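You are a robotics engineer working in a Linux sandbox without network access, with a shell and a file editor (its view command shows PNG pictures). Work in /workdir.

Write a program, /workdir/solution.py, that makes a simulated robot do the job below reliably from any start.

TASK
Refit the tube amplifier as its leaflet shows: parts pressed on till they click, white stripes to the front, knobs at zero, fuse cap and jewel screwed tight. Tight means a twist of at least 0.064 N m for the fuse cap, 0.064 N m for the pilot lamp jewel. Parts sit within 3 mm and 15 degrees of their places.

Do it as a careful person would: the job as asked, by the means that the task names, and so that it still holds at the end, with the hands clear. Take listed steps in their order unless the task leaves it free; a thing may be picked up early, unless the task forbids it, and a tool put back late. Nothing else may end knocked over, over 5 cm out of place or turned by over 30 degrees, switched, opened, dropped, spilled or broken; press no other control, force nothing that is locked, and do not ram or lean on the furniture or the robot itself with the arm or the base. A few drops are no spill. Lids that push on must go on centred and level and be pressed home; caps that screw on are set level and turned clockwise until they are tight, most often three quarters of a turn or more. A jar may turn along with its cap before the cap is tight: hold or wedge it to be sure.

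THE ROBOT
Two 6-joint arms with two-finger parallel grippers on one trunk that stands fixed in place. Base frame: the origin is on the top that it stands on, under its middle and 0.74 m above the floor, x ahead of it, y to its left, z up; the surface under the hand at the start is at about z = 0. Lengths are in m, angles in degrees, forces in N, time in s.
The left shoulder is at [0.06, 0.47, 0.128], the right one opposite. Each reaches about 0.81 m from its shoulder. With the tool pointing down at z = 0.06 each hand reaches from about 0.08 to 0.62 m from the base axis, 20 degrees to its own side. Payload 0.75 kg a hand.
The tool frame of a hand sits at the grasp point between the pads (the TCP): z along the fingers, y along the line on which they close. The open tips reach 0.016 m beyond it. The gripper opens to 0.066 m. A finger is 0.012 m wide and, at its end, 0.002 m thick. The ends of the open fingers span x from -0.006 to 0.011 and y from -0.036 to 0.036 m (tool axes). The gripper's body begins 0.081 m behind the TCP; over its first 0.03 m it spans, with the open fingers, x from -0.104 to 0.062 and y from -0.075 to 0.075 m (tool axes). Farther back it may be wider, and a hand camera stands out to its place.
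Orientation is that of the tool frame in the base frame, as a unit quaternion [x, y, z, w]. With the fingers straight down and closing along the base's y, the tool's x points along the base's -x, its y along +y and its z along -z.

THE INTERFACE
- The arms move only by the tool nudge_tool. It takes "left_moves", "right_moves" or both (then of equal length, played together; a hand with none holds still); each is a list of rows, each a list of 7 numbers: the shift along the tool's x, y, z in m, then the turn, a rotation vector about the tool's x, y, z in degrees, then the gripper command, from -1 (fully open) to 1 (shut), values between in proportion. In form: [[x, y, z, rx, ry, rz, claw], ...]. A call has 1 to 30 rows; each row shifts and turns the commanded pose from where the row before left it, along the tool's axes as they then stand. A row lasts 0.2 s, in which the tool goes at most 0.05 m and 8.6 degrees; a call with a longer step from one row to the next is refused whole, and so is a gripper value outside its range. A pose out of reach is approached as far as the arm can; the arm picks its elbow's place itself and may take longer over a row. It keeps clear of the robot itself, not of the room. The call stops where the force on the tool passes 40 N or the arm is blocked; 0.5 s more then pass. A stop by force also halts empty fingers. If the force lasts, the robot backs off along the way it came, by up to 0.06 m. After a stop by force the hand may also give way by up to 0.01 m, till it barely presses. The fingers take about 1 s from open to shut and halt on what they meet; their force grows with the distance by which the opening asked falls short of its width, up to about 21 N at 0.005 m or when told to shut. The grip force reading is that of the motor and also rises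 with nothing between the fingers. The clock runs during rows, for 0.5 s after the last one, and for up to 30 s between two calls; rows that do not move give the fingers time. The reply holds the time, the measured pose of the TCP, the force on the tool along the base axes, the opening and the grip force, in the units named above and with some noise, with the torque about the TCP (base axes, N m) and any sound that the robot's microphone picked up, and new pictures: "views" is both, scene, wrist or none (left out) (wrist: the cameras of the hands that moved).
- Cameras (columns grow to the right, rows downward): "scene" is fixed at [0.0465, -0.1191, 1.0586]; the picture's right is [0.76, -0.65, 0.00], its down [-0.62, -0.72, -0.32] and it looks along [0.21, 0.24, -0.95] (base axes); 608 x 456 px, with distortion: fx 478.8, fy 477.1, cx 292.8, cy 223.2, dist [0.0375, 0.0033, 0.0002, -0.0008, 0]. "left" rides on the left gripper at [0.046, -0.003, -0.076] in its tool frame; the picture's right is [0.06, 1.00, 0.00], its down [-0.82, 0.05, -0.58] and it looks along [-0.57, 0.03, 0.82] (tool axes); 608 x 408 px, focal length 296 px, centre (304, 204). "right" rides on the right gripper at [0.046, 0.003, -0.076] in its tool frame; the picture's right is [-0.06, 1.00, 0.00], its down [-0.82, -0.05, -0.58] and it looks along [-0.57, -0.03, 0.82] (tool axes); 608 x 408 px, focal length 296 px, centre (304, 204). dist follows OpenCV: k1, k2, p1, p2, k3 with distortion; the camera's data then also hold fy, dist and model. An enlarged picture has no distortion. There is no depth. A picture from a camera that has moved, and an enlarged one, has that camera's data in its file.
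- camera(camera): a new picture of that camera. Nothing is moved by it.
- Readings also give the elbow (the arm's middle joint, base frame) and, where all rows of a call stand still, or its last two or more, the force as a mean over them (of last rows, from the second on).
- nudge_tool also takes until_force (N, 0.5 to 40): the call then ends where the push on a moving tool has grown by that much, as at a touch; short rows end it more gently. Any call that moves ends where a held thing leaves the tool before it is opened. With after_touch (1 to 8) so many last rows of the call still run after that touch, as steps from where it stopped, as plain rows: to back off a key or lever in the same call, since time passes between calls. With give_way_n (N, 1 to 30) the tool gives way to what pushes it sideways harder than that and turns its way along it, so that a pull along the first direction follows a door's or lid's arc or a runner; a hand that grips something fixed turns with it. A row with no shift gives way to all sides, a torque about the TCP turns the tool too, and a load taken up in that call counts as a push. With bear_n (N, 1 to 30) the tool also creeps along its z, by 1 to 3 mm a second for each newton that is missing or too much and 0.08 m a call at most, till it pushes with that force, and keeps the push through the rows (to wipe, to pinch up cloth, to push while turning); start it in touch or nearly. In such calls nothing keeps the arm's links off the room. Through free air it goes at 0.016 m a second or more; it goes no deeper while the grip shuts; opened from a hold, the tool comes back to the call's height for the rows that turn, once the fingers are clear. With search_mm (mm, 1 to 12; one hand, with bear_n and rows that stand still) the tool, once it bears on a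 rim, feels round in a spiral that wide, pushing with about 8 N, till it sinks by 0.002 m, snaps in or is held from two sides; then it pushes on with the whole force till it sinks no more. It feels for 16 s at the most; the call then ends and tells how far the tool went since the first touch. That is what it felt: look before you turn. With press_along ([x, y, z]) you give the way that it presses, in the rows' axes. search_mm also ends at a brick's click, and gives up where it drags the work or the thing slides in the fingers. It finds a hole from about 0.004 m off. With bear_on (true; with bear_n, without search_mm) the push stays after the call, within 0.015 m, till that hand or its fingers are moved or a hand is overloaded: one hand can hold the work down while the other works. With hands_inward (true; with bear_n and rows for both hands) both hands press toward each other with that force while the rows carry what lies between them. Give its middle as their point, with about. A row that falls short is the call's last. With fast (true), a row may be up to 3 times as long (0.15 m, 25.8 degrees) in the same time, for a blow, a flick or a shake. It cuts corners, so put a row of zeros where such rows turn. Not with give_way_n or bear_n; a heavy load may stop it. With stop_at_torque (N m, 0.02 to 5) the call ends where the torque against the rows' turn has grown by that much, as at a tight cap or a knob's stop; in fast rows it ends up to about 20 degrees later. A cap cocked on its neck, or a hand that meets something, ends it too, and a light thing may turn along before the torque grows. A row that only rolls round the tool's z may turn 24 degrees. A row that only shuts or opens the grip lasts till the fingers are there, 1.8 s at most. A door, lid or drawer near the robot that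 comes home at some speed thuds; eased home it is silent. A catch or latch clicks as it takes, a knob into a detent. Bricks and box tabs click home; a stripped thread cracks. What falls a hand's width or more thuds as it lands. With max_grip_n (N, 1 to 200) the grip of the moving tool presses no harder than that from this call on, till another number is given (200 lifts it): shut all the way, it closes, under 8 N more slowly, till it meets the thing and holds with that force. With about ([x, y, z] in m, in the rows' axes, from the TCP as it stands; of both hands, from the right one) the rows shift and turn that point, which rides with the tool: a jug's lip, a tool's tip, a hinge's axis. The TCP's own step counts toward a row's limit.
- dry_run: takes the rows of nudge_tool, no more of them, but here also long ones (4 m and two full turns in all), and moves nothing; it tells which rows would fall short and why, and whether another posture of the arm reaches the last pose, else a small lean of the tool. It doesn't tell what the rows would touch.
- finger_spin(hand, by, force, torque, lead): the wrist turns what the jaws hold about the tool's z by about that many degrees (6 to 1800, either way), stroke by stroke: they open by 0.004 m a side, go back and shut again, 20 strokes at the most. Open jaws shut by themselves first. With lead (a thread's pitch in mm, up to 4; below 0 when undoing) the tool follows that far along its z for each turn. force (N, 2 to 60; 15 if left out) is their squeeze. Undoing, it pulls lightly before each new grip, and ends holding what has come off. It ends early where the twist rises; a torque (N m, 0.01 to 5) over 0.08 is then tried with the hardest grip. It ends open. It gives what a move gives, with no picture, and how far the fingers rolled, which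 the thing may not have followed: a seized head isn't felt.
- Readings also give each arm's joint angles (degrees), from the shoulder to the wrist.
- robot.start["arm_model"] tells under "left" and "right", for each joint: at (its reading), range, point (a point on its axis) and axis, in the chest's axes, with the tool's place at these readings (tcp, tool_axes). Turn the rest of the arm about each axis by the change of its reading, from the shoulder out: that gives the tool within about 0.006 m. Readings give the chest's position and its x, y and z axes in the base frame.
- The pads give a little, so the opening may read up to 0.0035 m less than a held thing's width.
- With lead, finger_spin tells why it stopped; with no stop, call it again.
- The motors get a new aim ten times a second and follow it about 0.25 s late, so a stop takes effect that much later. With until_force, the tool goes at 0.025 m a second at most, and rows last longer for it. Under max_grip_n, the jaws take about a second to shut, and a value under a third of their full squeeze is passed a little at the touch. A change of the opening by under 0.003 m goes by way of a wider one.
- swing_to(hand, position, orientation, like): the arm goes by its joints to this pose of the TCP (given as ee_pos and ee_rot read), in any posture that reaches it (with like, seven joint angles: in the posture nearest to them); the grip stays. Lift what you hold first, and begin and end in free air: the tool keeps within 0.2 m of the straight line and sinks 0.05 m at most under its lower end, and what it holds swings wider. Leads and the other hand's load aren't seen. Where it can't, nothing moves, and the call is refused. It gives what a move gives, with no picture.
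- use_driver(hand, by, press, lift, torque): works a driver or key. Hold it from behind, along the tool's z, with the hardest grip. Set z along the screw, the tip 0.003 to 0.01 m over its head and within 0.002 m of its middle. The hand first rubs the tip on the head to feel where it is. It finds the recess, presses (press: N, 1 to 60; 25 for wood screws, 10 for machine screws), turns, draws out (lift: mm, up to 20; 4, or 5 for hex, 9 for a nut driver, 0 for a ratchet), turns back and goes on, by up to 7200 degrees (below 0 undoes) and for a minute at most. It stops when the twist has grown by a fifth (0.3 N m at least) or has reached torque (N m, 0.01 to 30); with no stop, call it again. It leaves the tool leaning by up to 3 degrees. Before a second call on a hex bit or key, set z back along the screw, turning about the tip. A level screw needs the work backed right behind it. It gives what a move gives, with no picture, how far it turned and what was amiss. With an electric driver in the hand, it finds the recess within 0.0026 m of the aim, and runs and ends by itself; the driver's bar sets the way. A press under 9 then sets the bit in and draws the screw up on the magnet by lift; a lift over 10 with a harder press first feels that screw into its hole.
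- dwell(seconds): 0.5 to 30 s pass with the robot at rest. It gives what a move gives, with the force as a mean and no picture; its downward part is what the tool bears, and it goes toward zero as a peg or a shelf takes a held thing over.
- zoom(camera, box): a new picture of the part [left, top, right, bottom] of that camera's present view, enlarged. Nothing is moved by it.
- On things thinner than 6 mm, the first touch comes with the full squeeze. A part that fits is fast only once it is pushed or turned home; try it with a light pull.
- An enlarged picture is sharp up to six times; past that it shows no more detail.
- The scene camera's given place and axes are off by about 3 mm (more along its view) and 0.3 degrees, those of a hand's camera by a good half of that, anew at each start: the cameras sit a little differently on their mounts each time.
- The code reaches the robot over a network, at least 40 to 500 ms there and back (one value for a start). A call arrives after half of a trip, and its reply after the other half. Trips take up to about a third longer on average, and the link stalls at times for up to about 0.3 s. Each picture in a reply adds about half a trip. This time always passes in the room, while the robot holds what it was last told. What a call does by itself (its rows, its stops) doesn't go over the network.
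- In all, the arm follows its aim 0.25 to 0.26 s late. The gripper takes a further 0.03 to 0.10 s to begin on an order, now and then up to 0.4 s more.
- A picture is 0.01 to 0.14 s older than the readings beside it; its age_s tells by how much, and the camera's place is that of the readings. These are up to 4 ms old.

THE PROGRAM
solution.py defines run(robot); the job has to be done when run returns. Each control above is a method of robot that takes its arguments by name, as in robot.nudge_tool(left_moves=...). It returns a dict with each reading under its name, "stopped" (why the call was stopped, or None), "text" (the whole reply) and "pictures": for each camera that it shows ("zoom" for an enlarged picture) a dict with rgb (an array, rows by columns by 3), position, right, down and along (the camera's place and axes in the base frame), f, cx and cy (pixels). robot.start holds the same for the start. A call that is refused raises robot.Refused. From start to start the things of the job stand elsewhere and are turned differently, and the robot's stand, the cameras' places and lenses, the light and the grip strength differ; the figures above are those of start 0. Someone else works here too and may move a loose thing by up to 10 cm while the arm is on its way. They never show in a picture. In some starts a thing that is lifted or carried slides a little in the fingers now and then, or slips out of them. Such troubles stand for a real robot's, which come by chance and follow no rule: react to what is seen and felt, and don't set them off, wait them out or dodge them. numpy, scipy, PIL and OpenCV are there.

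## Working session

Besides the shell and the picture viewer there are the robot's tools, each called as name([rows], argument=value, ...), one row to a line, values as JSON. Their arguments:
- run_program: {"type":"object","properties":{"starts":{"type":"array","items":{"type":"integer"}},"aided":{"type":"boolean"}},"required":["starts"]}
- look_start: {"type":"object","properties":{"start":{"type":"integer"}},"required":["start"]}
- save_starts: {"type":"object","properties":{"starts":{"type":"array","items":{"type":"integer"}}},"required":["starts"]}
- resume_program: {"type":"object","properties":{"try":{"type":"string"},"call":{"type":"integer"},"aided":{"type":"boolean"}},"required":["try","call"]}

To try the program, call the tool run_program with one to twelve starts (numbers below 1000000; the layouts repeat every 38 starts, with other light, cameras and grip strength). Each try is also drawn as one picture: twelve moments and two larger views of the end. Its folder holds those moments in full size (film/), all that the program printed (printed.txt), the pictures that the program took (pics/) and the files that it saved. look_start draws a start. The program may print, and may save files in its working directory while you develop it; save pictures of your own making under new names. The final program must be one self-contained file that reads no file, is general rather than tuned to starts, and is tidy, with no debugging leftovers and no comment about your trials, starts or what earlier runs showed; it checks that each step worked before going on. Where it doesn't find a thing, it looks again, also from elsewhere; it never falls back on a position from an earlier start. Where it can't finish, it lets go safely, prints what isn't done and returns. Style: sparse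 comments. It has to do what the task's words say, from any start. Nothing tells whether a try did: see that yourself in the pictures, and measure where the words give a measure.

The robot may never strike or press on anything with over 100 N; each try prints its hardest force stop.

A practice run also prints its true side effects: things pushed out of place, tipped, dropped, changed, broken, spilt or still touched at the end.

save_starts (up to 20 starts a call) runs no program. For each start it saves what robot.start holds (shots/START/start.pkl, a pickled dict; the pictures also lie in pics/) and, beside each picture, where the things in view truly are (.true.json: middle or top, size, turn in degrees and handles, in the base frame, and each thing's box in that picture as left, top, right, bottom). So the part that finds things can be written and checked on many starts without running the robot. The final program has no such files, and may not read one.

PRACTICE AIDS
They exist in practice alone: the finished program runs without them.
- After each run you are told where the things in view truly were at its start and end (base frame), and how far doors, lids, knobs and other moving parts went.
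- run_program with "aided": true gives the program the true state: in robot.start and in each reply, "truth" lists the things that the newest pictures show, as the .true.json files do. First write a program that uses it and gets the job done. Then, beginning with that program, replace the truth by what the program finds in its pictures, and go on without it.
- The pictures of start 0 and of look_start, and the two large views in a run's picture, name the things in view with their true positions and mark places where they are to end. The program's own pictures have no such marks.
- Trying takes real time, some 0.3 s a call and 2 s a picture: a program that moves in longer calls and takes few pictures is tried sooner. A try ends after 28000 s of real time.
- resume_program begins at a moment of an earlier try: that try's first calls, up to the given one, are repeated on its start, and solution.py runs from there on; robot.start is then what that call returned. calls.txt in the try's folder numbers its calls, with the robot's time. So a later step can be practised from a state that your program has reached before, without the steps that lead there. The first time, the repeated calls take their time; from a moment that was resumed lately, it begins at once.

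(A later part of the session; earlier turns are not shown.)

```bash
cd /workdir && cat src/g_job.py
```

```text
# ---------------------------------------------------------------- the job

# Parts that go over another one: that part, and the height at which they meet their own socket.
COVERS = dict(shield=('preamp', .0167), jewel=('bulb', .010), cap=('fuse', .019))
SILENT = ('fuse', 'jewel', 'cap')
TRIES = 4
START_TURN, LEAST_TURN, MOST_TURN = rad([50, 650, 1800])
AROUND = np.stack(np.mgrid[-16:17, -16:17], -1) * .00025


class Stuck(Trouble):
    """A part does not go into its place."""


class Job:
    def __init__(self, robot):
        self.cell, self.bench = Cell(robot), Bench()
        self.arm, self.load, self.socket = None, None, None
        self.unheard, self.upset = 0, False

    def survey(self):
        self.park()
        views = self.cell.survey()
        self.bench.chassis = self.cell.chassis
        dev_views(self, views)  #dev
        self.bench.take_stock(views, self.cell.closeup)
        dev_survey(self)  #dev

    def park(self, successor=None):
        if self.arm not in (None, successor):
            self.travel(self.arm.tool(PARKED))
        self.arm = successor

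    def travel(self, T):
        """Go up, across at the lowest clear height, and down to this pose."""
        arm, here, relief = self.arm, self.arm.tool(), self.bench.relief()
        points, routes = hand_points(round(arm.width, 3)), []
        if self.load is not None:
            points = np.r_[points, apply(self.load.grip, self.load.hull())]
        for z in np.arange(min(here[2, 3], T[2, 3]), .38, .02):
            up, down = (arm.column(P, max(z, P[2, 3])) for P in (here, T))
            if up is None or down is None:
                continue
            for fold in (0, .25, .5):
                via = (up[-1] + down[-1]) / 2 + fold * np.array([0, -1, 1, 0, 0, 0])
                n = int(np.abs((up[-1] - down[-1]) * [3, 3, 2, 1, 1, .6]).max() / .2 + 5 * fold) + 2
                across = np.r_[np.linspace(up[-1], via, n), np.linspace(via, down[-1], n)]
                risk = max(relief.danger(apply(arm.tool(q), points) - .012 * UP) for q in across)
                routes.append((risk + z + .1 * fold, up[1:] + up[-1:] * 2 + [via, down[-1]], down[::-1]))
                if risk == 0:
                    break
            if min(route[0] for route in routes) < z + .02:
                break
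        if not routes:
            raise Trouble('out of reach')
        cost, over, down = min(routes, key=lambda route: route[0])
        for path in (over, down[:1], down[:1]):
            arm.follow(path, rest=2)
            miss = norm((arm.tool() - arm.tool(down[0]))[:3, 3])
            log('travel cost %.2f miss %.0f' % (cost, miss * 1000)) if cost > .5 or miss > .012 else 0  #dev
            if miss < .006:
                break
        if norm(down[0] - down[-1]) > .001:
            arm.follow(down[1:], .025, 2)

    def closeup(self, part, P):
        return self.arm.zoom(apply(P, part.hull(.005)), .3)

    @staticmethod
    def over(part, H):
        """The pose at H in a part's frame, raised till the fingers are clear of it."""
        T = part.pose @ H
        return moved(T, UP * (apply(part.pose, part.hull())[:, 2].max() + .018 - apply(T, finger(0, 1))[:, 2].min()))

    def examine(self, part, H, opening):
        """Look at a part from just over it, with the hand at H in its frame, and correct its pose."""
        kind, shape, lowest = part.kind, part.shape, 0
        if part.hole:
            shape, lowest = RACKED.get(kind, shape), RACK[2] - part.pose[2, 3] - .001
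        if part.lying:
            H = pose(part.pose[:3, :3].T @ swing(part.pose[:3, :3] @ H[:3, 2], -UP) @ part.pose[:3, :3] @ H[:3, :3], UP * part.shape.height / 2)
        for _ in range(3):
            self.travel(self.over(part, H))
            self.arm.open(opening)
            view = self.closeup(part, part.pose)
            P, score = fit([view], shape.plain, part.pose, part.freedom(.005, .005 if part.pose[2, 3] > DECK - .005 else .0012), lowest)
            if kind in ('knob', 'capacitor') and not part.lying:
                angle, clear = find_mark([view], kind, P)
                P = P @ pose(rz(angle * (clear > .15)))
                if shape.lines:
                    P, score = fit([view], shape, P, [*SLIDE * .0012, about(UP, UP, .03)])
            log('examine', kind, gap(P, part.pose)[2:] * MM[2:], 'score %.2f' % score)  #dev
            keep('ex_' + kind, view, P=P, P0=part.pose, kind=kind)  #dev
            if score < .33:
                break
            shift, part.pose = norm((P - part.pose)[:2, 3]), P
            if shift < .007:
                return
        self.bench.mistaken.append(part)
        raise Trouble(f'the {kind} is not where it was seen')

    def take(self, move):
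        """Pick up the part of this move; tells whether the move still holds."""
        self.park(move.arm)
        arm, part, before = move.arm, move.part, move.part.pose
        arm.open(min(move.opening, arm.width))
        self.examine(part, move.hold, move.opening)
        change = gap(part.pose, before)
        if norm(change[3:5]) > .008 or norm(change[:3]) > rad(12):
            return False
        if part.lying:
            self.travel(self.over(part, move.hold))
        arm.reach(moved(self.over(part, move.hold), -UP * .008), np.zeros(3), .0022, .008)
        self.grasp(part, move.hold, move.opening)
        if part.hole:
            self.bench.emptied.append(part.hole)
        arm.lift(.02 if part.hole or part.pose[2, 3] > DECK - .005 else .008)
        part.hole = None
        return True

    def grasp(self, part, H, opening):
        arm, spec = self.arm, part.spec
        arm.open(opening)
        arm.reach(grasping(spec, part.pose, H), np.zeros(3), .001, .008)
        arm.grip(0, max_grip_n=200)
        log('grip', part.kind, 'w %.1f' % (arm.width * 1000), gap(arm.tool(), part.pose @ H) * MM)  #dev
        if not max(spec.width - .007, .003) < arm.width < spec.width + .002:
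            arm.open(opening)
            raise Trouble(f'the {part.kind} was missed')
        G = inv(arm.tool()) @ part.pose
        part.grip, part.width, part.place = moved(G, [0, -apply(G, UP * spec.hold)[1], 0]), arm.width, None
        self.load = part

    def holding(self):
        return self.load is not None and self.arm.width > .6 * self.load.width

    def held_view(self):
        view = self.closeup(self.load, self.arm.tool() @ self.load.grip)
        view.T, view.open[:] = self.arm.eye(), 1
        return view

    def refit(self, views):
        """Correct the held part's pose in the hand; it may have slid."""
        part, G = self.load, self.load.grip
        if not self.holding():
            raise Trouble(f'the {part.kind} has slipped out')
        axis, middle, fits = G[:3, 2], G[:3, 2] * part.spec.hold, []
        for slide, tilt in ((.0012, .03), (.005, .12)):
            axes = [*SLIDE * [[slide], [.0007], [slide]], about([0, 1, 0], middle, tilt), about([1, 0, 0], middle, .0005 / part.shape.height)]
            fits.append(fit(views, part.shape, G, axes + [about(axis, axis, .04)] * bool(part.shape.lines)))
        G, score = fits[fits[1][1] > fits[0][1] + .05]
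        if part.kind == 'capacitor' and self.socket is not None:
            angle, clear = find_mark(views, part.kind, G)
            G = G @ pose(rz(angle * (clear > .4)))
        log('refit', gap(G, part.grip) * MM, 'wide %.2f score %.2f' % (fits[1][1], score))  #dev
        for v in views[-1:]: keep('held_' + part.kind, v, P=G, P0=part.grip, kind=part.kind)  #dev
        if score > .28:
            part.grip = G

    def foot(self):
        return apply(self.arm.tool(), self.load.grip[:3, 3])

    def release(self, P, place=None, room=.009):
        """Let go of the held part, which is at this pose, and lift the fingers clear of it."""
        arm, part = self.arm, self.load
        arm.relax(3)
        log('rest', gap(arm.tool() @ part.grip, self.socket) * MM) if place is not None else 0  #dev
        arm.open(part.spec.width + room)
        part.pose, part.place, part.grip, self.load, self.socket = P, place, None, None, None
        arm.lift(self.over(part, inv(P) @ arm.tool())[2, 3] + .003 - arm.tool()[2, 3], .012, 1)

    def set_down(self, P):
        """Put the held part on the bench."""
        arm, part = self.arm, self.load
        self.travel(moved(P @ inv(part.grip), UP * .03))
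        self.refit([self.held_view()])
        self.hover(P, .005, .001)
        if arm.lower(part.grip[:3, 3], P[2, 3] - .0035) > .009:
            raise Blocked('something is in the way')
        log('set down short %.1f' % ((self.foot()[2] - P[2, 3] + .0035) * 1000))  #dev
        self.release(pose(P[:3, :3], [*self.foot()[:2], P[2, 3]]), room=.012)

    def set_aside(self):
        """Put the held part on whichever clear spot suits the hand, standing if it can."""
        relief, H, goals = self.bench.relief(), inv(self.load.grip), []
        for spot in spare_spots(self.bench):
            goals += [spot @ pose(rz(spin)) for spin in SPINS] + [p.pose for p in postures(self.load.kind, spot[:3, 3])[1:]]
        self.set_down(min(goals, key=lambda P: pose_cost(self.arm, relief, P @ H, .05, .05) - 50 * P[2, 2] + 3 * np.random.random()))

    def seen(self, seat):
        """How far a seated pose, as this hand now sees it, lies from where it is reckoned: in a list of one or none."""
        offset = self.cell.offset(self.arm)
        log('pnp', None if offset is None else (apply(offset, seat[:3, 3]) - seat[:3, 3]) * 1000)  #dev
        return [] if offset is None else [gap(offset @ seat, seat)]

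    def present(self, seat):
        """Hold the part just over its socket; gives its seated pose as this hand sees it."""
        arm, part = self.arm, self.load
        views, offsets = [], []
        for above in part.spec.rim - part.spec.seat + np.array([.04, .014]):
            T = moved(seat @ inv(part.grip), UP * above)
            if views:
                arm.rise(T, .012, 2)
            else:
                self.travel(T)
            offsets += self.seen(seat)
            views.append(self.held_view())
            self.socket = seat
            self.refit(views)
        self.socket = shifted(seat, np.mean(offsets, 0)) if offsets else seat
        return self.socket

    def hover(self, S, above, within=.0004):
        """Bring the held part in line with a pose, so far over it."""
        part = self.load
        self.arm.reach(moved(S @ inv(part.grip), UP * above), part.grip[:3, 3], within)
        log('hover', gap(self.arm.tool() @ part.grip, moved(S, UP * above)) * MM)  #dev

    def plunges(self, S, rim, depth, count=14):
        """Try the likeliest spots round the socket in turn; yields how far the foot has sunk under the rim."""
        arm, part, lip = self.arm, self.load, rim - self.load.spec.seat
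        square = (AROUND ** 2).sum(-1)
        odds = np.exp(-square / .0008 ** 2) + .06 * np.exp(-square / .0024 ** 2)
        for n in range(count):
            spot = AROUND.reshape(-1, 2)[cv2.GaussianBlur(odds, (0, 0), 3).argmax()]
            spin = (0, 1, -1)[n % 3] * rad(7) * (n > 5 and part.kind in ('power', 'rectifier'))
            self.hover(moved(S @ pose(rz(spin)), [*spot, 0]), lip + .0028)
            arm.lower(part.grip[:3, 3], S[2, 3] + lip - depth)
            reached = self.foot() - S[:3, 3]
            log('plunge %d aim' % n, spot * 1000, 'at', reached[:2] * 1000, 'depth %.1f' % ((lip - reached[2]) * 1000))  #dev
            yield lip - reached[2]
            odds *= 1 - .85 * np.exp(-(norm(AROUND - reached[:2], axis=-1) / .0011) ** 4)
            arm.relax()
            arm.lift(S[2, 3] + lip + .009 - self.foot()[2], .004, 2)
            self.refit([self.held_view()])
        raise Stuck(f'the {part.kind} does not go in')

    def loosened(self):
        """How many of the fitted parts have not clicked home, or have popped out again."""
        sounds = sum((arm.sounds for arm in self.cell.arms), [])
        fitted = sum(p.place is not None and p.kind not in SILENT for p in self.bench.parts)
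        return fitted - sounds.count('snap') + sounds.count('pop') - self.unheard

    def press(self, tip, height, since, forces=(5, 10, 15, 20, 24)):
        """Press down to this height, harder and harder, till there is a click after the first so many sounds."""
        for force in (0, *forces):
            if 'snap' in self.arm.sounds[since:]:
                break
            self.arm.lower(tip, np.inf if force else height - .001, force)
            above = apply(self.arm.tool(), tip)[2] - height
            log('press %d' % force, '%.1f' % (above * 1000), self.arm.sounds[since:])  #dev
            if above > .006 and force >= 10:
                break
        return 'snap' in self.arm.sounds[since:]

    def tap(self, part, S, R, since):
        """Press a part home with the fingertips; gives how far it stays above its seat if there is no click."""
        arm, top = self.arm, apply(S, UP * part.shape.height)
        tip = np.array([.0025 + .006 * np.clip(-20 * R[2, 0], -1, 1), 0, .016])
        arm.open(.018 if part.kind == 'shield' else .002)
        arm.reach(pose(R, top + .02 * UP - R @ tip), tip, .001)
        short = arm.lower(tip, top[2] + .007)
        log('tap short %.1f' % (short * 1000))  #dev
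        clicked = short < .004 and self.press(tip, top[2], since, (5, 10, 15))
        rest = max(apply(arm.tool(), tip)[2] - top[2], 0)
        arm.relax()
        arm.lift(.014)
        return None if clicked else rest

    def mend(self):
        """Press home again what has been knocked loose, trying first what was nearest to the hand."""
        if self.loosened() > 0 and self.arm is not None and self.arm.knock is not None:
            points = apply(self.arm.knock, np.r_[hand_points(.03), UP * np.arange(0, .07, .01)[:, None]])
            fitted = [p for p in self.bench.parts if p.place is not None and p.kind not in SILENT]
            bare = [p for p in fitted if p is max(self.bench.seated(p.kind, p.place), key=lambda other: other.middle[2])]
            for part in sorted(bare, key=lambda p: p.distance(points))[:3]:
                if self.loosened() > 0:
                    arm, T = pressing(self.bench, self.cell.arms, part)
                    log('NOTE mend', part.kind, part.place, '%.1f' % (part.distance(points) * 1000))  #dev
                    self.park(arm)
                    self.travel(moved(T, UP * .03))
                    self.tap(part, shifted(part.pose, sum(self.seen(part.pose), np.zeros(6))), T[:3, :3], len(arm.sounds))
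        if self.loosened() > 0:
            print('not done: a part that came loose has not clicked home again')
            self.unheard += self.loosened()

    def plug(self, seat, k):
        arm, S, part = self.arm, self.present(seat), self.load
        since = len(arm.sounds)
        for depth in self.plunges(S, part.spec.rim, .0055):
            if (depth > .0022 or 'snap' in arm.sounds[since:]) and self.press(part.grip[:3, 3], S[2, 3], since):
                self.release(seat, k)
                return self.check_pointer(part) if part.kind == 'knob' else None

    def check_pointer(self, part):
        view = self.closeup(part, part.pose)
        P, score = fit([view], part.shape.plain, part.pose, part.freedom(.001, .002))
        angle, clear = find_mark([view], 'knob', P)
        if score > .33 and clear > .15 and abs(wrap(angle)) > rad(11):
            part.pose, part.place = P @ pose(rz(angle)), None
            log('NOTE pointer off by %.0f' % deg(wrap(angle)))  #dev

    def drop_in(self, seat, k):
        """Start the fuse in its bore and let it slide home."""
        arm, S, part = self.arm, self.present(seat), self.load
        for depth in self.plunges(S, part.spec.rim, .005, 24):
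            if depth > .002 and arm.lower(part.grip[:3, 3], self.foot()[2] - .006) < .004:
                short = arm.lower(part.grip[:3, 3], S[2, 3] + .005)
                log('fuse short %.1f' % (short * 1000))  #dev
                if short < .005:
                    return self.release(seat, k)

    def slide_over(self, seat):
        """Lower the held part over the one in its socket, to just short of its own."""
        spec, neck = self.load.spec, COVERS[self.load.kind][1]
        S = self.present(seat)
        for height in np.linspace(spec.rim, neck, round((spec.rim - neck) / .011), False):
            self.hover(S, height + .003 - spec.seat, .0007)
        return S, neck

    def all_fast(self):
        if self.loosened() > 0:
            raise Trouble('a part has come loose')

    def sleeve(self, seat, k):
        """Let the shield slide onto its skirt, then press it home."""
        arm, part = self.arm, self.load
        S, neck = self.slide_over(seat)
        for _ in range(5):
            self.hover(S, neck + .003 - part.spec.seat)
            self.all_fast()
            H, since = inv(part.grip), len(arm.sounds)
            self.release(seat, k)
            rest = self.tap(part, S, arm.tool()[:3, :3], since)
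            if rest is None:
                return
            part.pose, part.place = moved(S, UP * rest), None
            self.grasp(part, H, part.spec.width + .009)
            self.socket = S
            arm.lift(neck + .008 - part.spec.seat - rest, .004, 2)
            self.refit([self.held_view()])
        raise Stuck('the shield does not go on')

    def roll_range(self, T):
        """Middle and half width of the rolls from this pose at which the open hand stays clear of the tall parts."""
        angles = rad(np.arange(-60, 61, 1.5))
        others = [p for p in self.bench.parts if p.place is not None and p.shape.height > .05]
        room = np.array([min([.012] + [p.distance(apply(P, hand_points(.03))) for p in others]) * (self.arm.joints(P) is not None)
                         for P in (T @ pose(rz(a)) for a in angles)])
        runs, _ = label(room > room.max() - .0035)
        run = angles[runs == np.bincount(runs, (runs > 0) * (1.2 - np.abs(angles))).argmax()]
        half = np.clip(np.ptp(run) / 2, rad(6), rad(25))
        spare = max(np.ptp(run) / 2 - half, 0)
        return run.mean() - np.clip(run.mean(), -spare / 2, spare / 2), half

    def lean_back(self, middle):
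        """Lean the open hand away from the capacitors till there is room for long strokes; gives its pose and half a stroke."""
        axis = np.array([.002, 0, self.load.spec.depth])
        for lean in rad([0, 6, 9, 12]):
            R = turn(-lean * self.bench.chassis[:3, 1]) @ middle[:3, :3]
            T = pose(R, apply(middle, axis) - R @ axis)
            roll, half = self.roll_range(T)
            if half > rad(21):
                break
        log('lean %.0f roll %.0f half %.0f' % (deg(lean), deg(roll), deg(half)))  #dev
        self.arm.open(self.load.spec.width + .007)
        self.arm.reach(T @ pose(rz(roll)), axis, .001)
        return T @ pose(rz(roll)), half

    def wind(self, middle, half, most):
        """Turn a cap stroke by stroke about this pose of the hand, till it is tight; gives how far it went."""
        arm, spec, way = self.arm, self.load.spec, np.sign(most)
        axis, turned, stroke, firm = np.array([.002, 0, spec.depth]), 0, half, way < 0
        while turned < abs(most):
            if turned or firm or arm.claw < 1:
                T = moved(middle, -UP * np.clip(turned * .0002 * way, 0, .004)) @ pose(rz(-way * half))
                arm.grip(spec.width + .007, rotvec(arm.tool()[:3, :3].T @ T[:3, :3])[2])
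                if norm((apply(arm.tool(), axis) - apply(T, axis)) * [1.3, 1.3, 1]) > .002:
                    arm.align(T, axis, .001)
                stroke = 2 * half
            before = arm.q[5]
            if way > 0 and (firm or turned > rad(1250)):
                whole = arm.grip(0, min(stroke, rad(43)), 1.5, max_grip_n=200, stop_at_torque=.1)
                log('tighten %.1f' % deg(abs(arm.q[5] - before)), whole, 'after %.0f' % deg(turned), arm.reply[arm.side + '_torque'][2])  #dev
                if not whole:
                    break
            else:
                whole = arm.grip(0, way * stroke, 12, **(dict(max_grip_n=200) if firm else dict(max_grip_n=10, stop_at_torque=.08)))
            turned, firm = turned + abs(arm.q[5] - before) + 1e-3, not whole
            log('stroke %.0f' % deg(turned), whole, gap(arm.tool(), middle)[3:] * 1000, 'w %.1f' % (arm.width * 1000), arm.reply[arm.side + '_torque'][2], 't%.0f' % arm.reply['t'])  #dev
            if not whole:
                arm.relax()
        return turned

    def screw(self, seat, k):
        """Start a cap upright on its thread and wind it tight; one that binds early is cocked, and is taken off again."""
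        arm, part, spec = self.arm, self.load, self.load.spec
        roll, half = self.roll_range(seat @ inv(part.grip))
        log('roll range %.0f %.0f' % (deg(roll), deg(half)))  #dev
        S, neck = self.slide_over(seat @ pose(rz(-roll)))
        depths, failures = [], 0
        for depth in self.plunges(S, neck, .008):
            depths.append(depth)
            self.all_fast()
            if depth > (.0012 if part.kind == 'jewel' else .0022) or len(depths) > 3 and depth > max(depths) - .0006:
                T = arm.tool()
                middle = pose(swing(T[:3, 2], -UP) @ T[:3, :3], [*S[:2, 3], T[2, 3]]) @ pose(p=[-.002, 0, 0])
                stance, turned = (middle, half), self.wind(middle, half, START_TURN)
                if turned >= START_TURN:
                    stance = self.lean_back(middle)
                    turned += self.wind(*stance, MOST_TURN - turned)
                if LEAST_TURN < turned < MOST_TURN:
                    return self.release(seat, k)
                log('NOTE not tight after %.0f' % deg(turned))  #dev
                if turned < MOST_TURN:
                    self.wind(*stance, -turned - rad(120))
                part.pose = moved(S, UP * (neck - .003 - spec.seat))
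                self.grasp(part, inv(part.pose) @ middle, spec.width + .007)
                failures += 1
                if failures == 3:
                    raise Stuck(f'the {part.kind} does not take its thread')

    def clear_hand(self):
        """After trouble, leave the hand empty and clear; tells whether every part's place is still known."""
        arm, part, socket, known = self.arm, self.load, self.socket, False
        if arm is not None:
            arm.relax()
        above = np.inf if socket is None else self.foot()[2] - DECK - part.spec.rim
        self.socket = None
        if self.holding():
            if above < .01:
                arm.lift(.012 - above, .004)
            self.set_aside()
            known = self.loosened() > 0
        elif above < .012:
            neck = COVERS[part.kind][1] if part.kind in COVERS else part.spec.rim
            part.pose, part.grip, known = moved(socket, UP * (neck - part.spec.seat) / 2), None, True
        elif part is not None:
            self.bench.parts.remove(part)
        self.load = None
        self.park()
        self.upset = False
        return known

    def fit_part(self, kind, k):
        """Bring a part to its place k; gives the last trouble if that fails."""
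        mount = dict(fuse=self.drop_in, shield=self.sleeve, jewel=self.screw, cap=self.screw).get(kind, self.plug)
        troubles = []
        for _ in range(20):
            try:
                if self.upset and not self.clear_hand() and len(troubles) < TRIES:
                    self.survey()
                self.mend()
                if any(p.kind == kind for p in self.bench.seated(kind, k)):
                    return None
                if len(troubles) >= TRIES:
                    break
                if not self.bench.loose(kind):
                    raise Trouble(f'no {kind} is seen')
                move = plan(self.bench, self.cell.arms, self.bench.loose(kind), k, 2 * max(len(troubles) - 1, 0))
                lying = move.part.lying
                log('=====', kind, k, move.arm.side, 'cost %.1f pitch %.0f' % (move.cost, dev_pitch(move.hold)), move.part.pose[:3, 3], 'stage' if move.place is None else '', 'lying' * lying, 't %.0f' % max(a.reply['t'] for a in self.cell.arms))  #dev
                if not self.take(move):
                    continue
                if move.place is not None:
                    mount(move.goal, k)
                    dev_check(self, move.part)  #dev
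                    continue
                self.set_down(move.goal)
                if lying and not move.part.lying and kind in ('power', 'rectifier'):
                    self.survey()
            except Trouble as trouble:
                log('TROUBLE', trouble)  #dev
                dev_trouble(self)  #dev
                troubles.append(trouble)
                self.upset = True
                if len(troubles) > TRIES + 2:
                    break
        return troubles[-1] if troubles else Trouble('it does not stay as it should')

    def finish(self):
        for _ in range(TRIES):
            with suppress(Trouble):
                return self.clear_hand()
        print('not done: the hand could not be cleared and parked')


def run(robot):
    job = Job(robot)
    job.survey()
    for kind, spec in KINDS.items():
        for k in range(len(spec.places)):
            if not dev_wanted(job, kind, k): continue  #dev
            trouble = f'the {COVERS[kind][0]} is not in' if kind in COVERS and not job.bench.seated(kind, k) else job.fit_part(kind, k)
            if trouble:
                print(f'not done: {kind} {k + 1}: {trouble}')
    dev_end(job)  #dev
    job.finish()
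```

```bash
cd /workdir && cat src/c_arm.py src/d_cell.py
```

```text
# ---------------------------------------------------------------- the arms

# Unknowns of an arm: joint offsets, turn and shift of its camera, sag of the joints under weight.
SPREAD = np.r_[.015, .015, .02, .03, .03, .04, [.003] * 3, [.002] * 3, 1e-6, .002, .004, .004, .006, 1e-6]
GIVE = rad([.5, .112, .17, 1., .55, 2.4])
SLACK, LOADED_SLACK = rad([.15, .18, .33, .12, .17, .19]), rad([0, .095, 0, 0, 0, 0])


class Trouble(Exception):
    """A step has not worked."""


class Blocked(Trouble):
    """The hand has met something."""


class Arm:
    def __init__(self, robot, side):
        self.robot, self.side, self.sign = robot, side, 1 if side == 'right' else -1
        self.errors = np.zeros(len(SPREAD))
        self.claw, self.bias = -1., np.zeros(6)
        self.sounds, self.knock = [], None
        self.read(robot.start)
        self.aim = chain(self.sign, self.q - self.droop(self.q))[0]
        self.mount = inv(self.reading) @ reported(robot.start['pictures'][side])

    def read(self, reply):
        get = lambda key: np.array(reply[f'{self.side}_{key}'])
        self.reply, self.width, self.force = reply, float(get('width')), get('wrist_force')
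        told, T = rad(np.delete(get('joint angles'), 2)), pose(Rot.from_quat(get('ee_rot')).as_matrix(), get('ee_pos'))

        def misfit(q):
            F, elbow = chain(self.sign, q)[:2]
            return np.r_[(q - told) / .0005, gap(F, T) / np.repeat([.0006, .0001], 3), (elbow - get('elbow')) / .0002]

        r, J = jacobian(misfit, told)
        self.q = told - np.linalg.lstsq(J, r, rcond=None)[0]
        self.reading = chain(self.sign, self.q)[0]

    def listen(self, reply):
        for line in reply['text'].splitlines():
            sounds = re.findall('snap|pop', line) if line.startswith('heard') else []
            self.sounds += sounds
            if 'pop' in sounds:
                self.knock = self.tool()

    def tool(self, q=None, errors=None):
        """True tool pose at these joint readings."""
        q, e = self.q if q is None else q, self.errors if errors is None else errors
        return chain(self.sign, q + e[:6] + e[12:] * weight_torque(self.sign, q))[0]

    def eye(self, errors=None):
        return shifted(self.mount, (self.errors if errors is None else errors)[6:12])

    def joints(self, T, margin=rad(3)):
        """Joint readings that give this true tool pose, or None."""
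        q = solve(self.sign, T)
        if q is not None:
            q = q - self.errors[:6] - self.errors[12:] * weight_torque(self.sign, q)
            if (q > LIMITS[0] + margin).all() and (q < LIMITS[1] - margin).all():
                return q

    def nearest(self, T, q):
        for _ in range(3):
            r, J = jacobian(lambda x: gap(chain(self.sign, x)[0], T), q)
            q = q - np.linalg.solve(J.T @ J + 1e-7 * np.eye(6), J.T @ r)
        return q

    def view(self, pic):
        q = self.nearest(reported(pic) @ inv(self.mount), self.q)
        view = View(pic, self.tool(q) @ self.eye(), q)
        for side in (-1, 1):
            view.cover(apply(self.tool(q), finger(self.width + .001, side)))
        return view

    def look(self):
        reply = self.robot.camera(camera=self.side)
        dev_text(reply)  #dev
        return self.view(reply['pictures'][self.side])

    def zoom(self, points, margin=.1):
        return self.view(enlarge(self.robot, self.side, self.tool() @ self.eye(), points, margin))

    def vantage(self, target, yaw, height=.33):
        """Joint readings from which the camera has this point in the part of its picture that the fingers leave free."""
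        ray = rz(yaw) @ [np.sin(rad(13)), 0, -np.cos(rad(13))]
        eye = target + ray * (height - target[2]) / ray[2]
        for _ in range(50):
            R = swing(ray, unit(target - eye)) @ downward(yaw)
            T = pose(R, eye - R @ self.mount[:3, 3])
            q = self.joints(T, rad(8))
            if q is not None and T[0, 3] < .52:
                return q
            eye[:2] += .01 * unit(shoulder(self.sign)[:2] + [.2, .1 * self.sign] - eye[:2])

    def send(self, aims, **options):
        """Run through these aims (poses as the motors read them), a row each."""
        for i in range(0, len(aims), 30):
            rows, last = [], self.aim
            for T in aims[i:i + 30]:
                D = inv(last) @ T
                rows.append([*map(float, D[:3, 3]), *map(float, deg(rotvec(D[:3, :3]))), float(self.claw)])
                last = T
            try:
                self.read(self.robot.nudge_tool(**{self.side + '_moves': rows}, **options))
            except self.robot.Refused as refusal:
                raise Trouble(refusal)
            self.aim = last
            self.listen(self.reply)
            note(self, aims[i:i + 30])  #dev
            if self.reply['stopped']:
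                self.aim, self.bias = self.reading, np.zeros(6)
                if 'torque grew' in self.reply['stopped']:
                    return False
                raise Blocked(self.reply['stopped'])
        return True

    def droop(self, q):
        return weight_torque(self.sign, q) * GIVE

    def slack(self, q):
        return SLACK + LOADED_SLACK * np.abs(weight_torque(self.sign, q))

    def pushing(self, q, force):
        """How far the aims lead the joints when the tool presses down."""
        return -force * GIVE * jacobian(lambda x: chain(self.sign, x)[0][2, 3:], q)[1][0]

    def between(self, a, b, step):
        """Poses from joint angles a to b, a row apart."""
        d = gap(chain(self.sign, b)[0], chain(self.sign, a)[0])
        n = int(max(norm(d[3:]) / step, np.abs(b - a).max() / rad(8))) + 1
        while True:
            leg = [chain(self.sign, a + (b - a) * k / n)[0] for k in range(n + 1)]
            steps = np.array([gap(y, x) for x, y in zip(leg, leg[1:])])
            if norm(steps[:, 3:], axis=1).max() < .048 and norm(steps[:, :3], axis=1).max() < rad(8.4):
                return leg[1:]
            n += 1

    def follow(self, path, step=.035, rest=0, free=True, push=0.):
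        """Move through these joint readings, leading each joint by its friction."""
        aims, last, aimed = [], self.q, self.nearest(self.aim, self.q)
        start, lead, run = self.q, aimed - self.q + self.droop(self.q) - self.bias, np.zeros(6)
        for q in path:
            d = q - last
            going = np.abs(d) > rad(.02)
            run = np.where(going, np.where(d * run > 0, run + d, d), run)
            turned = np.where(going, np.sign(d) * self.slack(q), lead)
            if (np.abs(turned - lead) > self.slack(q)).any():
                aimed, before = aimed + (turned - lead) * .8, aimed
                aims += self.between(before, aimed, .035)
            lead, last, before = turned, q, aimed
            aimed = q + lead + self.bias - self.droop(q)
            aims += self.between(before, aimed, step)
        if push:
            aims += self.between(aimed, aimed + self.pushing(last, push), .003)
        self.send(aims + aims[-1:] * rest)
        dev_goal(self, last, free)  #dev
        if free:
            slid = (np.abs(run) > rad(.15)) & (np.abs(self.q - start) > rad(.08)) | (run != 0) & (np.abs(run) < rad(1))
            self.bias = self.bias + np.where(slid, .3, 0) * (last - self.q)
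            offset = aimed - self.q + self.droop(self.q)
            self.bias = np.clip(self.bias, offset - 1.5 * self.slack(last), offset + 1.5 * self.slack(last))
            if (np.abs(self.bias) > self.slack(last) + rad(.2)).any():
                self.aim, self.bias = chain(self.sign, aimed - self.bias)[0], np.zeros(6)

    def line(self, T, step=.003, rest=1, **options):
        """Move the tool straight to this true pose."""
        start = self.tool()
        d = gap(T, start)
        n = int(max(norm(d[3:]) / .02, norm(d[:3]) / rad(8))) + 1
        path = [self.joints(shifted(start, d * k / n), -rad(2)) for k in range(1, n + 1)]
        if path[-1] is None:
            raise Trouble('out of reach')
        self.follow([q for q in path if q is not None], step, rest, **options)

    def within_reach(self, T, tip=np.zeros(3), leans=sorted(np.r_[-30:-6:2, -6:6:.5, 6:70:2], key=abs)):
        """This pose, leant about a point of the tool as far as the arm needs, or None."""
        axis, point = np.cross(unit((T[:3, 3] - shoulder(self.sign)) * [1, 1, 0]), UP), apply(T, tip)
        turns = (turn(axis * rad(lean)) @ T[:3, :3] for lean in leans)
        return first(P if self.joints(P, 0) is not None else None for P in (pose(R, point - R @ tip) for R in turns))

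    def column(self, T, height):
        """Joint readings from this pose straight up to a height, or None."""
        path = []
        for z in np.linspace(T[2, 3], height, int(abs(height - T[2, 3]) / .025) + 2):
            P = self.within_reach(pose(T[:3, :3], [*T[:2, 3], z]))
            if P is None:
                return None
            path.append(self.joints(P, 0))
        return path

    def reach(self, T, tip, within, step=.003):
        """Go to a pose, and closely with this point of the tool."""
        T = self.within_reach(T, tip)
        if T is None:
            raise Trouble('out of reach')
        if norm(apply(self.tool(), tip) - apply(T, tip)) > within or norm(gap(self.tool(), T)[:3]) > rad(1.2):
            self.line(T, step)
        self.align(T, tip, within)

    def lift(self, height, step=.005, rest=0):
        path = self.column(self.tool(), self.tool()[2, 3] + height)
        if path is None:
            raise Trouble('out of reach')
        self.follow(path[1:], step, rest, free=False)

    def rise(self, T, step, rest):
        """Go up or down to a pose near by."""
        path = self.column(T, T[2, 3])
        if path is None:
            raise Trouble('out of reach')
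        self.follow(path[:1], step, rest)

    def align(self, T, tip, within):
        """Bring a point of the tool to its place in this pose; the last bit is taken up in the wrist."""
        goal = apply(T, tip)
        for k in range(9):
            miss = apply(self.tool(), tip) - goal
            if norm(miss[:2]) < within * (1 + k / 8) and abs(miss[2]) < .002:
                return
            if norm(miss) > .002 and norm(self.force) > 14:
                raise Blocked('something is in the way')
            q = self.joints(T, -rad(2))
            if q is None or norm(miss[:2]) > .003 or norm(gap(self.tool(), T)[:2]) > rad(1.2):
                self.line(T)
                continue
            kept = 1 if abs(miss[2]) > .002 else 3
            q[:kept] = self.q[:kept]
            for _ in range(2):
                miss, J = jacobian(lambda x: apply(self.tool(x), tip) - goal, q)
                q[3:5] -= np.linalg.lstsq(J[:2, 3:5], miss[:2], rcond=None)[0]
            self.follow([np.where(np.abs(q - self.q) * .25 < .6 * within, self.q, q)], .003, 1)

    def lower(self, tip, height, push=0.):
        """Move straight down till a point of the tool is at this height; gives how far it stays above."""
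        above = lambda: apply(self.tool(), tip)[2] - height
        with suppress(Blocked):
            self.line(moved(self.tool(), -UP * max(above(), .0005)), rest=2 if push else 1, free=False, push=push)
        return above()

    def relax(self, push=0.):
        easy = self.q + self.bias - self.droop(self.q)
        self.send(self.between(self.nearest(self.aim, self.q), easy + self.pushing(self.q, push), .004))

    def open(self, opening):
        if abs(self.width - opening) > .002 or self.claw == 1:
            self.grip(opening, max_grip_n=200)

    def grip(self, opening, roll=0., step=22, **options):
        """Set the fingers, then turn clockwise by the last joint alone; tells whether it went the whole way."""
        self.claw, n = float(np.clip(1 - 2 * opening / .066, -1, 1)), int(np.ceil(abs(roll) / rad(step)))
        return self.send([self.aim @ pose(rz(angle)) for angle in np.linspace(0, roll, n + 1)], **options)

PARKED, AWAY = rad([10, -30, 110, 0, 85, 10]), rad([-50, -45, 105, 0, 85, 0])
# Yaw and pitch of the hand, distance and slant of its camera, and the point of the deck that it looks at.
POSTURES = [(0, 10, .3, 25, 0, 0), (-60, 20, .24, 25, 0, .04), (-100, -5, .24, 20, -.03, .06), (-50, -20, .22, 5, -.03, .06),
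            (20, 25, .24, 40, -.02, .04), (-30, 45, .26, 60, -.02, .02), (-70, 5, .19, 15, -.04, .09), (10, -5, .19, 10, -.05, .09)]
LANES = (.38, .17), (-.28, -.07)


class Cell:
    """Both arms and the chassis, fitted to the pictures of its print."""

    def __init__(self, robot):
        self.robot, self.print = robot, Print()
        self.arms = [Arm(robot, 'left'), Arm(robot, 'right')]
        self.chassis, self.sightings, self.surveys = None, [], 0

    def sight(self, arm, view, rough=False):
        guesses = self.print.search(view) if self.chassis is None else [self.chassis]
        if rough and self.chassis is not None:
            guesses = guesses + self.print.search(view)
        for C in guesses:
            found = self.print.locate(view, inv(C) @ view.T, rough)
            if found:
                T, cov, _ = found
                whiten = np.linalg.cholesky(inv(4 * cov + np.diag(np.repeat([.001, .0003], 3) ** 2))).T
                self.sightings.append((arm, view.q, T, whiten))
                if self.chassis is None:
                    C = view.T @ inv(T)
                    self.chassis = pose(rz(np.arctan2(C[1, 0], C[0, 0])), [*C[:2, 3], DECK])
                return T

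    def calibrate(self):
        spread = np.r_[1, 1, 1, SPREAD, SPREAD]
        C = self.chassis
        x = np.r_[C[:2, 3], np.arctan2(C[1, 0], C[0, 0]), self.arms[0].errors, self.arms[1].errors]
        n = len(SPREAD)
        for _ in range(3):
            A, b = np.diag(spread ** -2), x / spread ** 2
            for arm, q, T, whiten in self.sightings:
                k = np.r_[0:3, 3 + n * self.arms.index(arm) + np.arange(n)]
                r, J = jacobian(lambda y: whiten @ gap(
                    inv(pose(rz(y[2]), [*y[:2], DECK])) @ arm.tool(q, y[3:]) @ arm.eye(y[3:]), T), x[k])
                w = 1 / (1 + r @ r / 25) if _ else 1
                A[np.ix_(k, k)] += w * J.T @ J
                b[k] += w * J.T @ r
            x = x - np.linalg.solve(A, b)
        self.chassis = pose(rz(x[2]), [*x[:2], DECK])
        self.arms[0].errors, self.arms[1].errors = x[3:3 + n], x[3 + n:]
        self.cov = inv(A)

    def learn(self):
        """Views of the chassis from many postures, by which the arms are calibrated."""
        views = []
        for arm in self.arms:
            arm.follow([PARKED])
        for arm in self.arms:
            for yaw, pitch, distance, slant, x, y in POSTURES:
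                target = apply(pose(p=[.35, .03, DECK]) if self.chassis is None else self.chassis, [x, -arm.sign * y, 0])
                yaw = rad(-arm.sign * yaw)
                R = downward(yaw, rad(pitch))
                p = target - distance * rz(yaw) @ [np.sin(rad(slant)), 0, -np.cos(rad(slant))] - R @ arm.mount[:3, 3]
                p[2] = max(p[2], .17)
                inward = unit((shoulder(arm.sign) - p) * [1, 1, 0])
                q = first(arm.joints(pose(R, p + k * .01 * inward)) for k in range(30))
                if q is not None:
                    arm.follow([q], rest=4)
                    views.append((arm, arm.look()))
                    if self.sight(*views[-1], True) is not None:
                        self.calibrate()
            arm.follow([PARKED])
        return views

    def survey(self):
        """Views of the whole bench from both hands and from the fixed camera, from other places each time."""
        taken, odd = self.learn() if self.chassis is None else [], self.surveys % 2
        self.surveys += 1
        for arm, lanes in zip(self.arms, LANES):
            for j, y in enumerate(lanes):
                for x in (.13, .22, .31, .4, .5, .6)[::1 - 2 * j]:
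                    q = arm.vantage(np.array([x + .03 * odd, y, 0]), rad(25 * (j ^ odd)) * arm.sign)
                    if q is not None:
                        arm.follow([q], rest=3)
                        taken.append((arm, arm.look()))
                        self.sight(*taken[-1])
            arm.follow([AWAY])
        self.calibrate()
        for arm, view in taken:
            view.T = arm.tool(view.q) @ arm.eye()
        cameras = [[view for owner, view in taken if owner is arm] for arm in self.arms] + [self.overview()]
        for views in filter(None, cameras):
            wood = bench_hue(views)
            for view in views:
                view.wood = wood
        return sum(cameras, [])

    def overview(self):
        """Enlarged pictures from the fixed camera, placed by the print on the deck."""
        def tile(points):
            pic = enlarge(self.robot, 'scene', reported(self.robot.start['pictures']['scene']), points, 0)
            return View(pic, reported(pic))

        deck = tile(apply(self.chassis, corners([-.095, -.15, 0], [.095, .15, 0])))
        found = first(self.print.locate(deck, inv(self.chassis) @ deck.T, rough, [.006, .004]) for rough in (False, True))
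        if found is None:
            return []
        mend = self.chassis @ found[0] @ inv(deck.T)
        views = [deck] + [tile(corners([x, y, 0], [x + .21, y + .31, .05])) for x in (.06, .27, .48) for y in (-.38, -.07, .24)]
        for view in views:
            view.T = mend @ view.T
            for arm in self.arms:
                for hull in arm_hulls(arm.sign, arm.q):
                    view.cover(hull)
        return views

    def closeup(self, points):
        """An enlarged picture of these points from high above, or None."""
        middle = points.mean(0)
        arm = self.arms[int(middle[1] < 0)]
        q = arm.vantage(middle, 0)
        if q is not None:
            arm.follow([q], rest=4)
            view = arm.zoom(points)
            arm.follow([AWAY])
            return view

    def offset(self, arm):
        """How far the chassis, as this hand now sees it, lies from where it is reckoned; None if the print is not seen."""
        view = arm.look()
        T = self.sight(arm, view)
        return None if T is None else view.T @ inv(self.chassis @ T)
```

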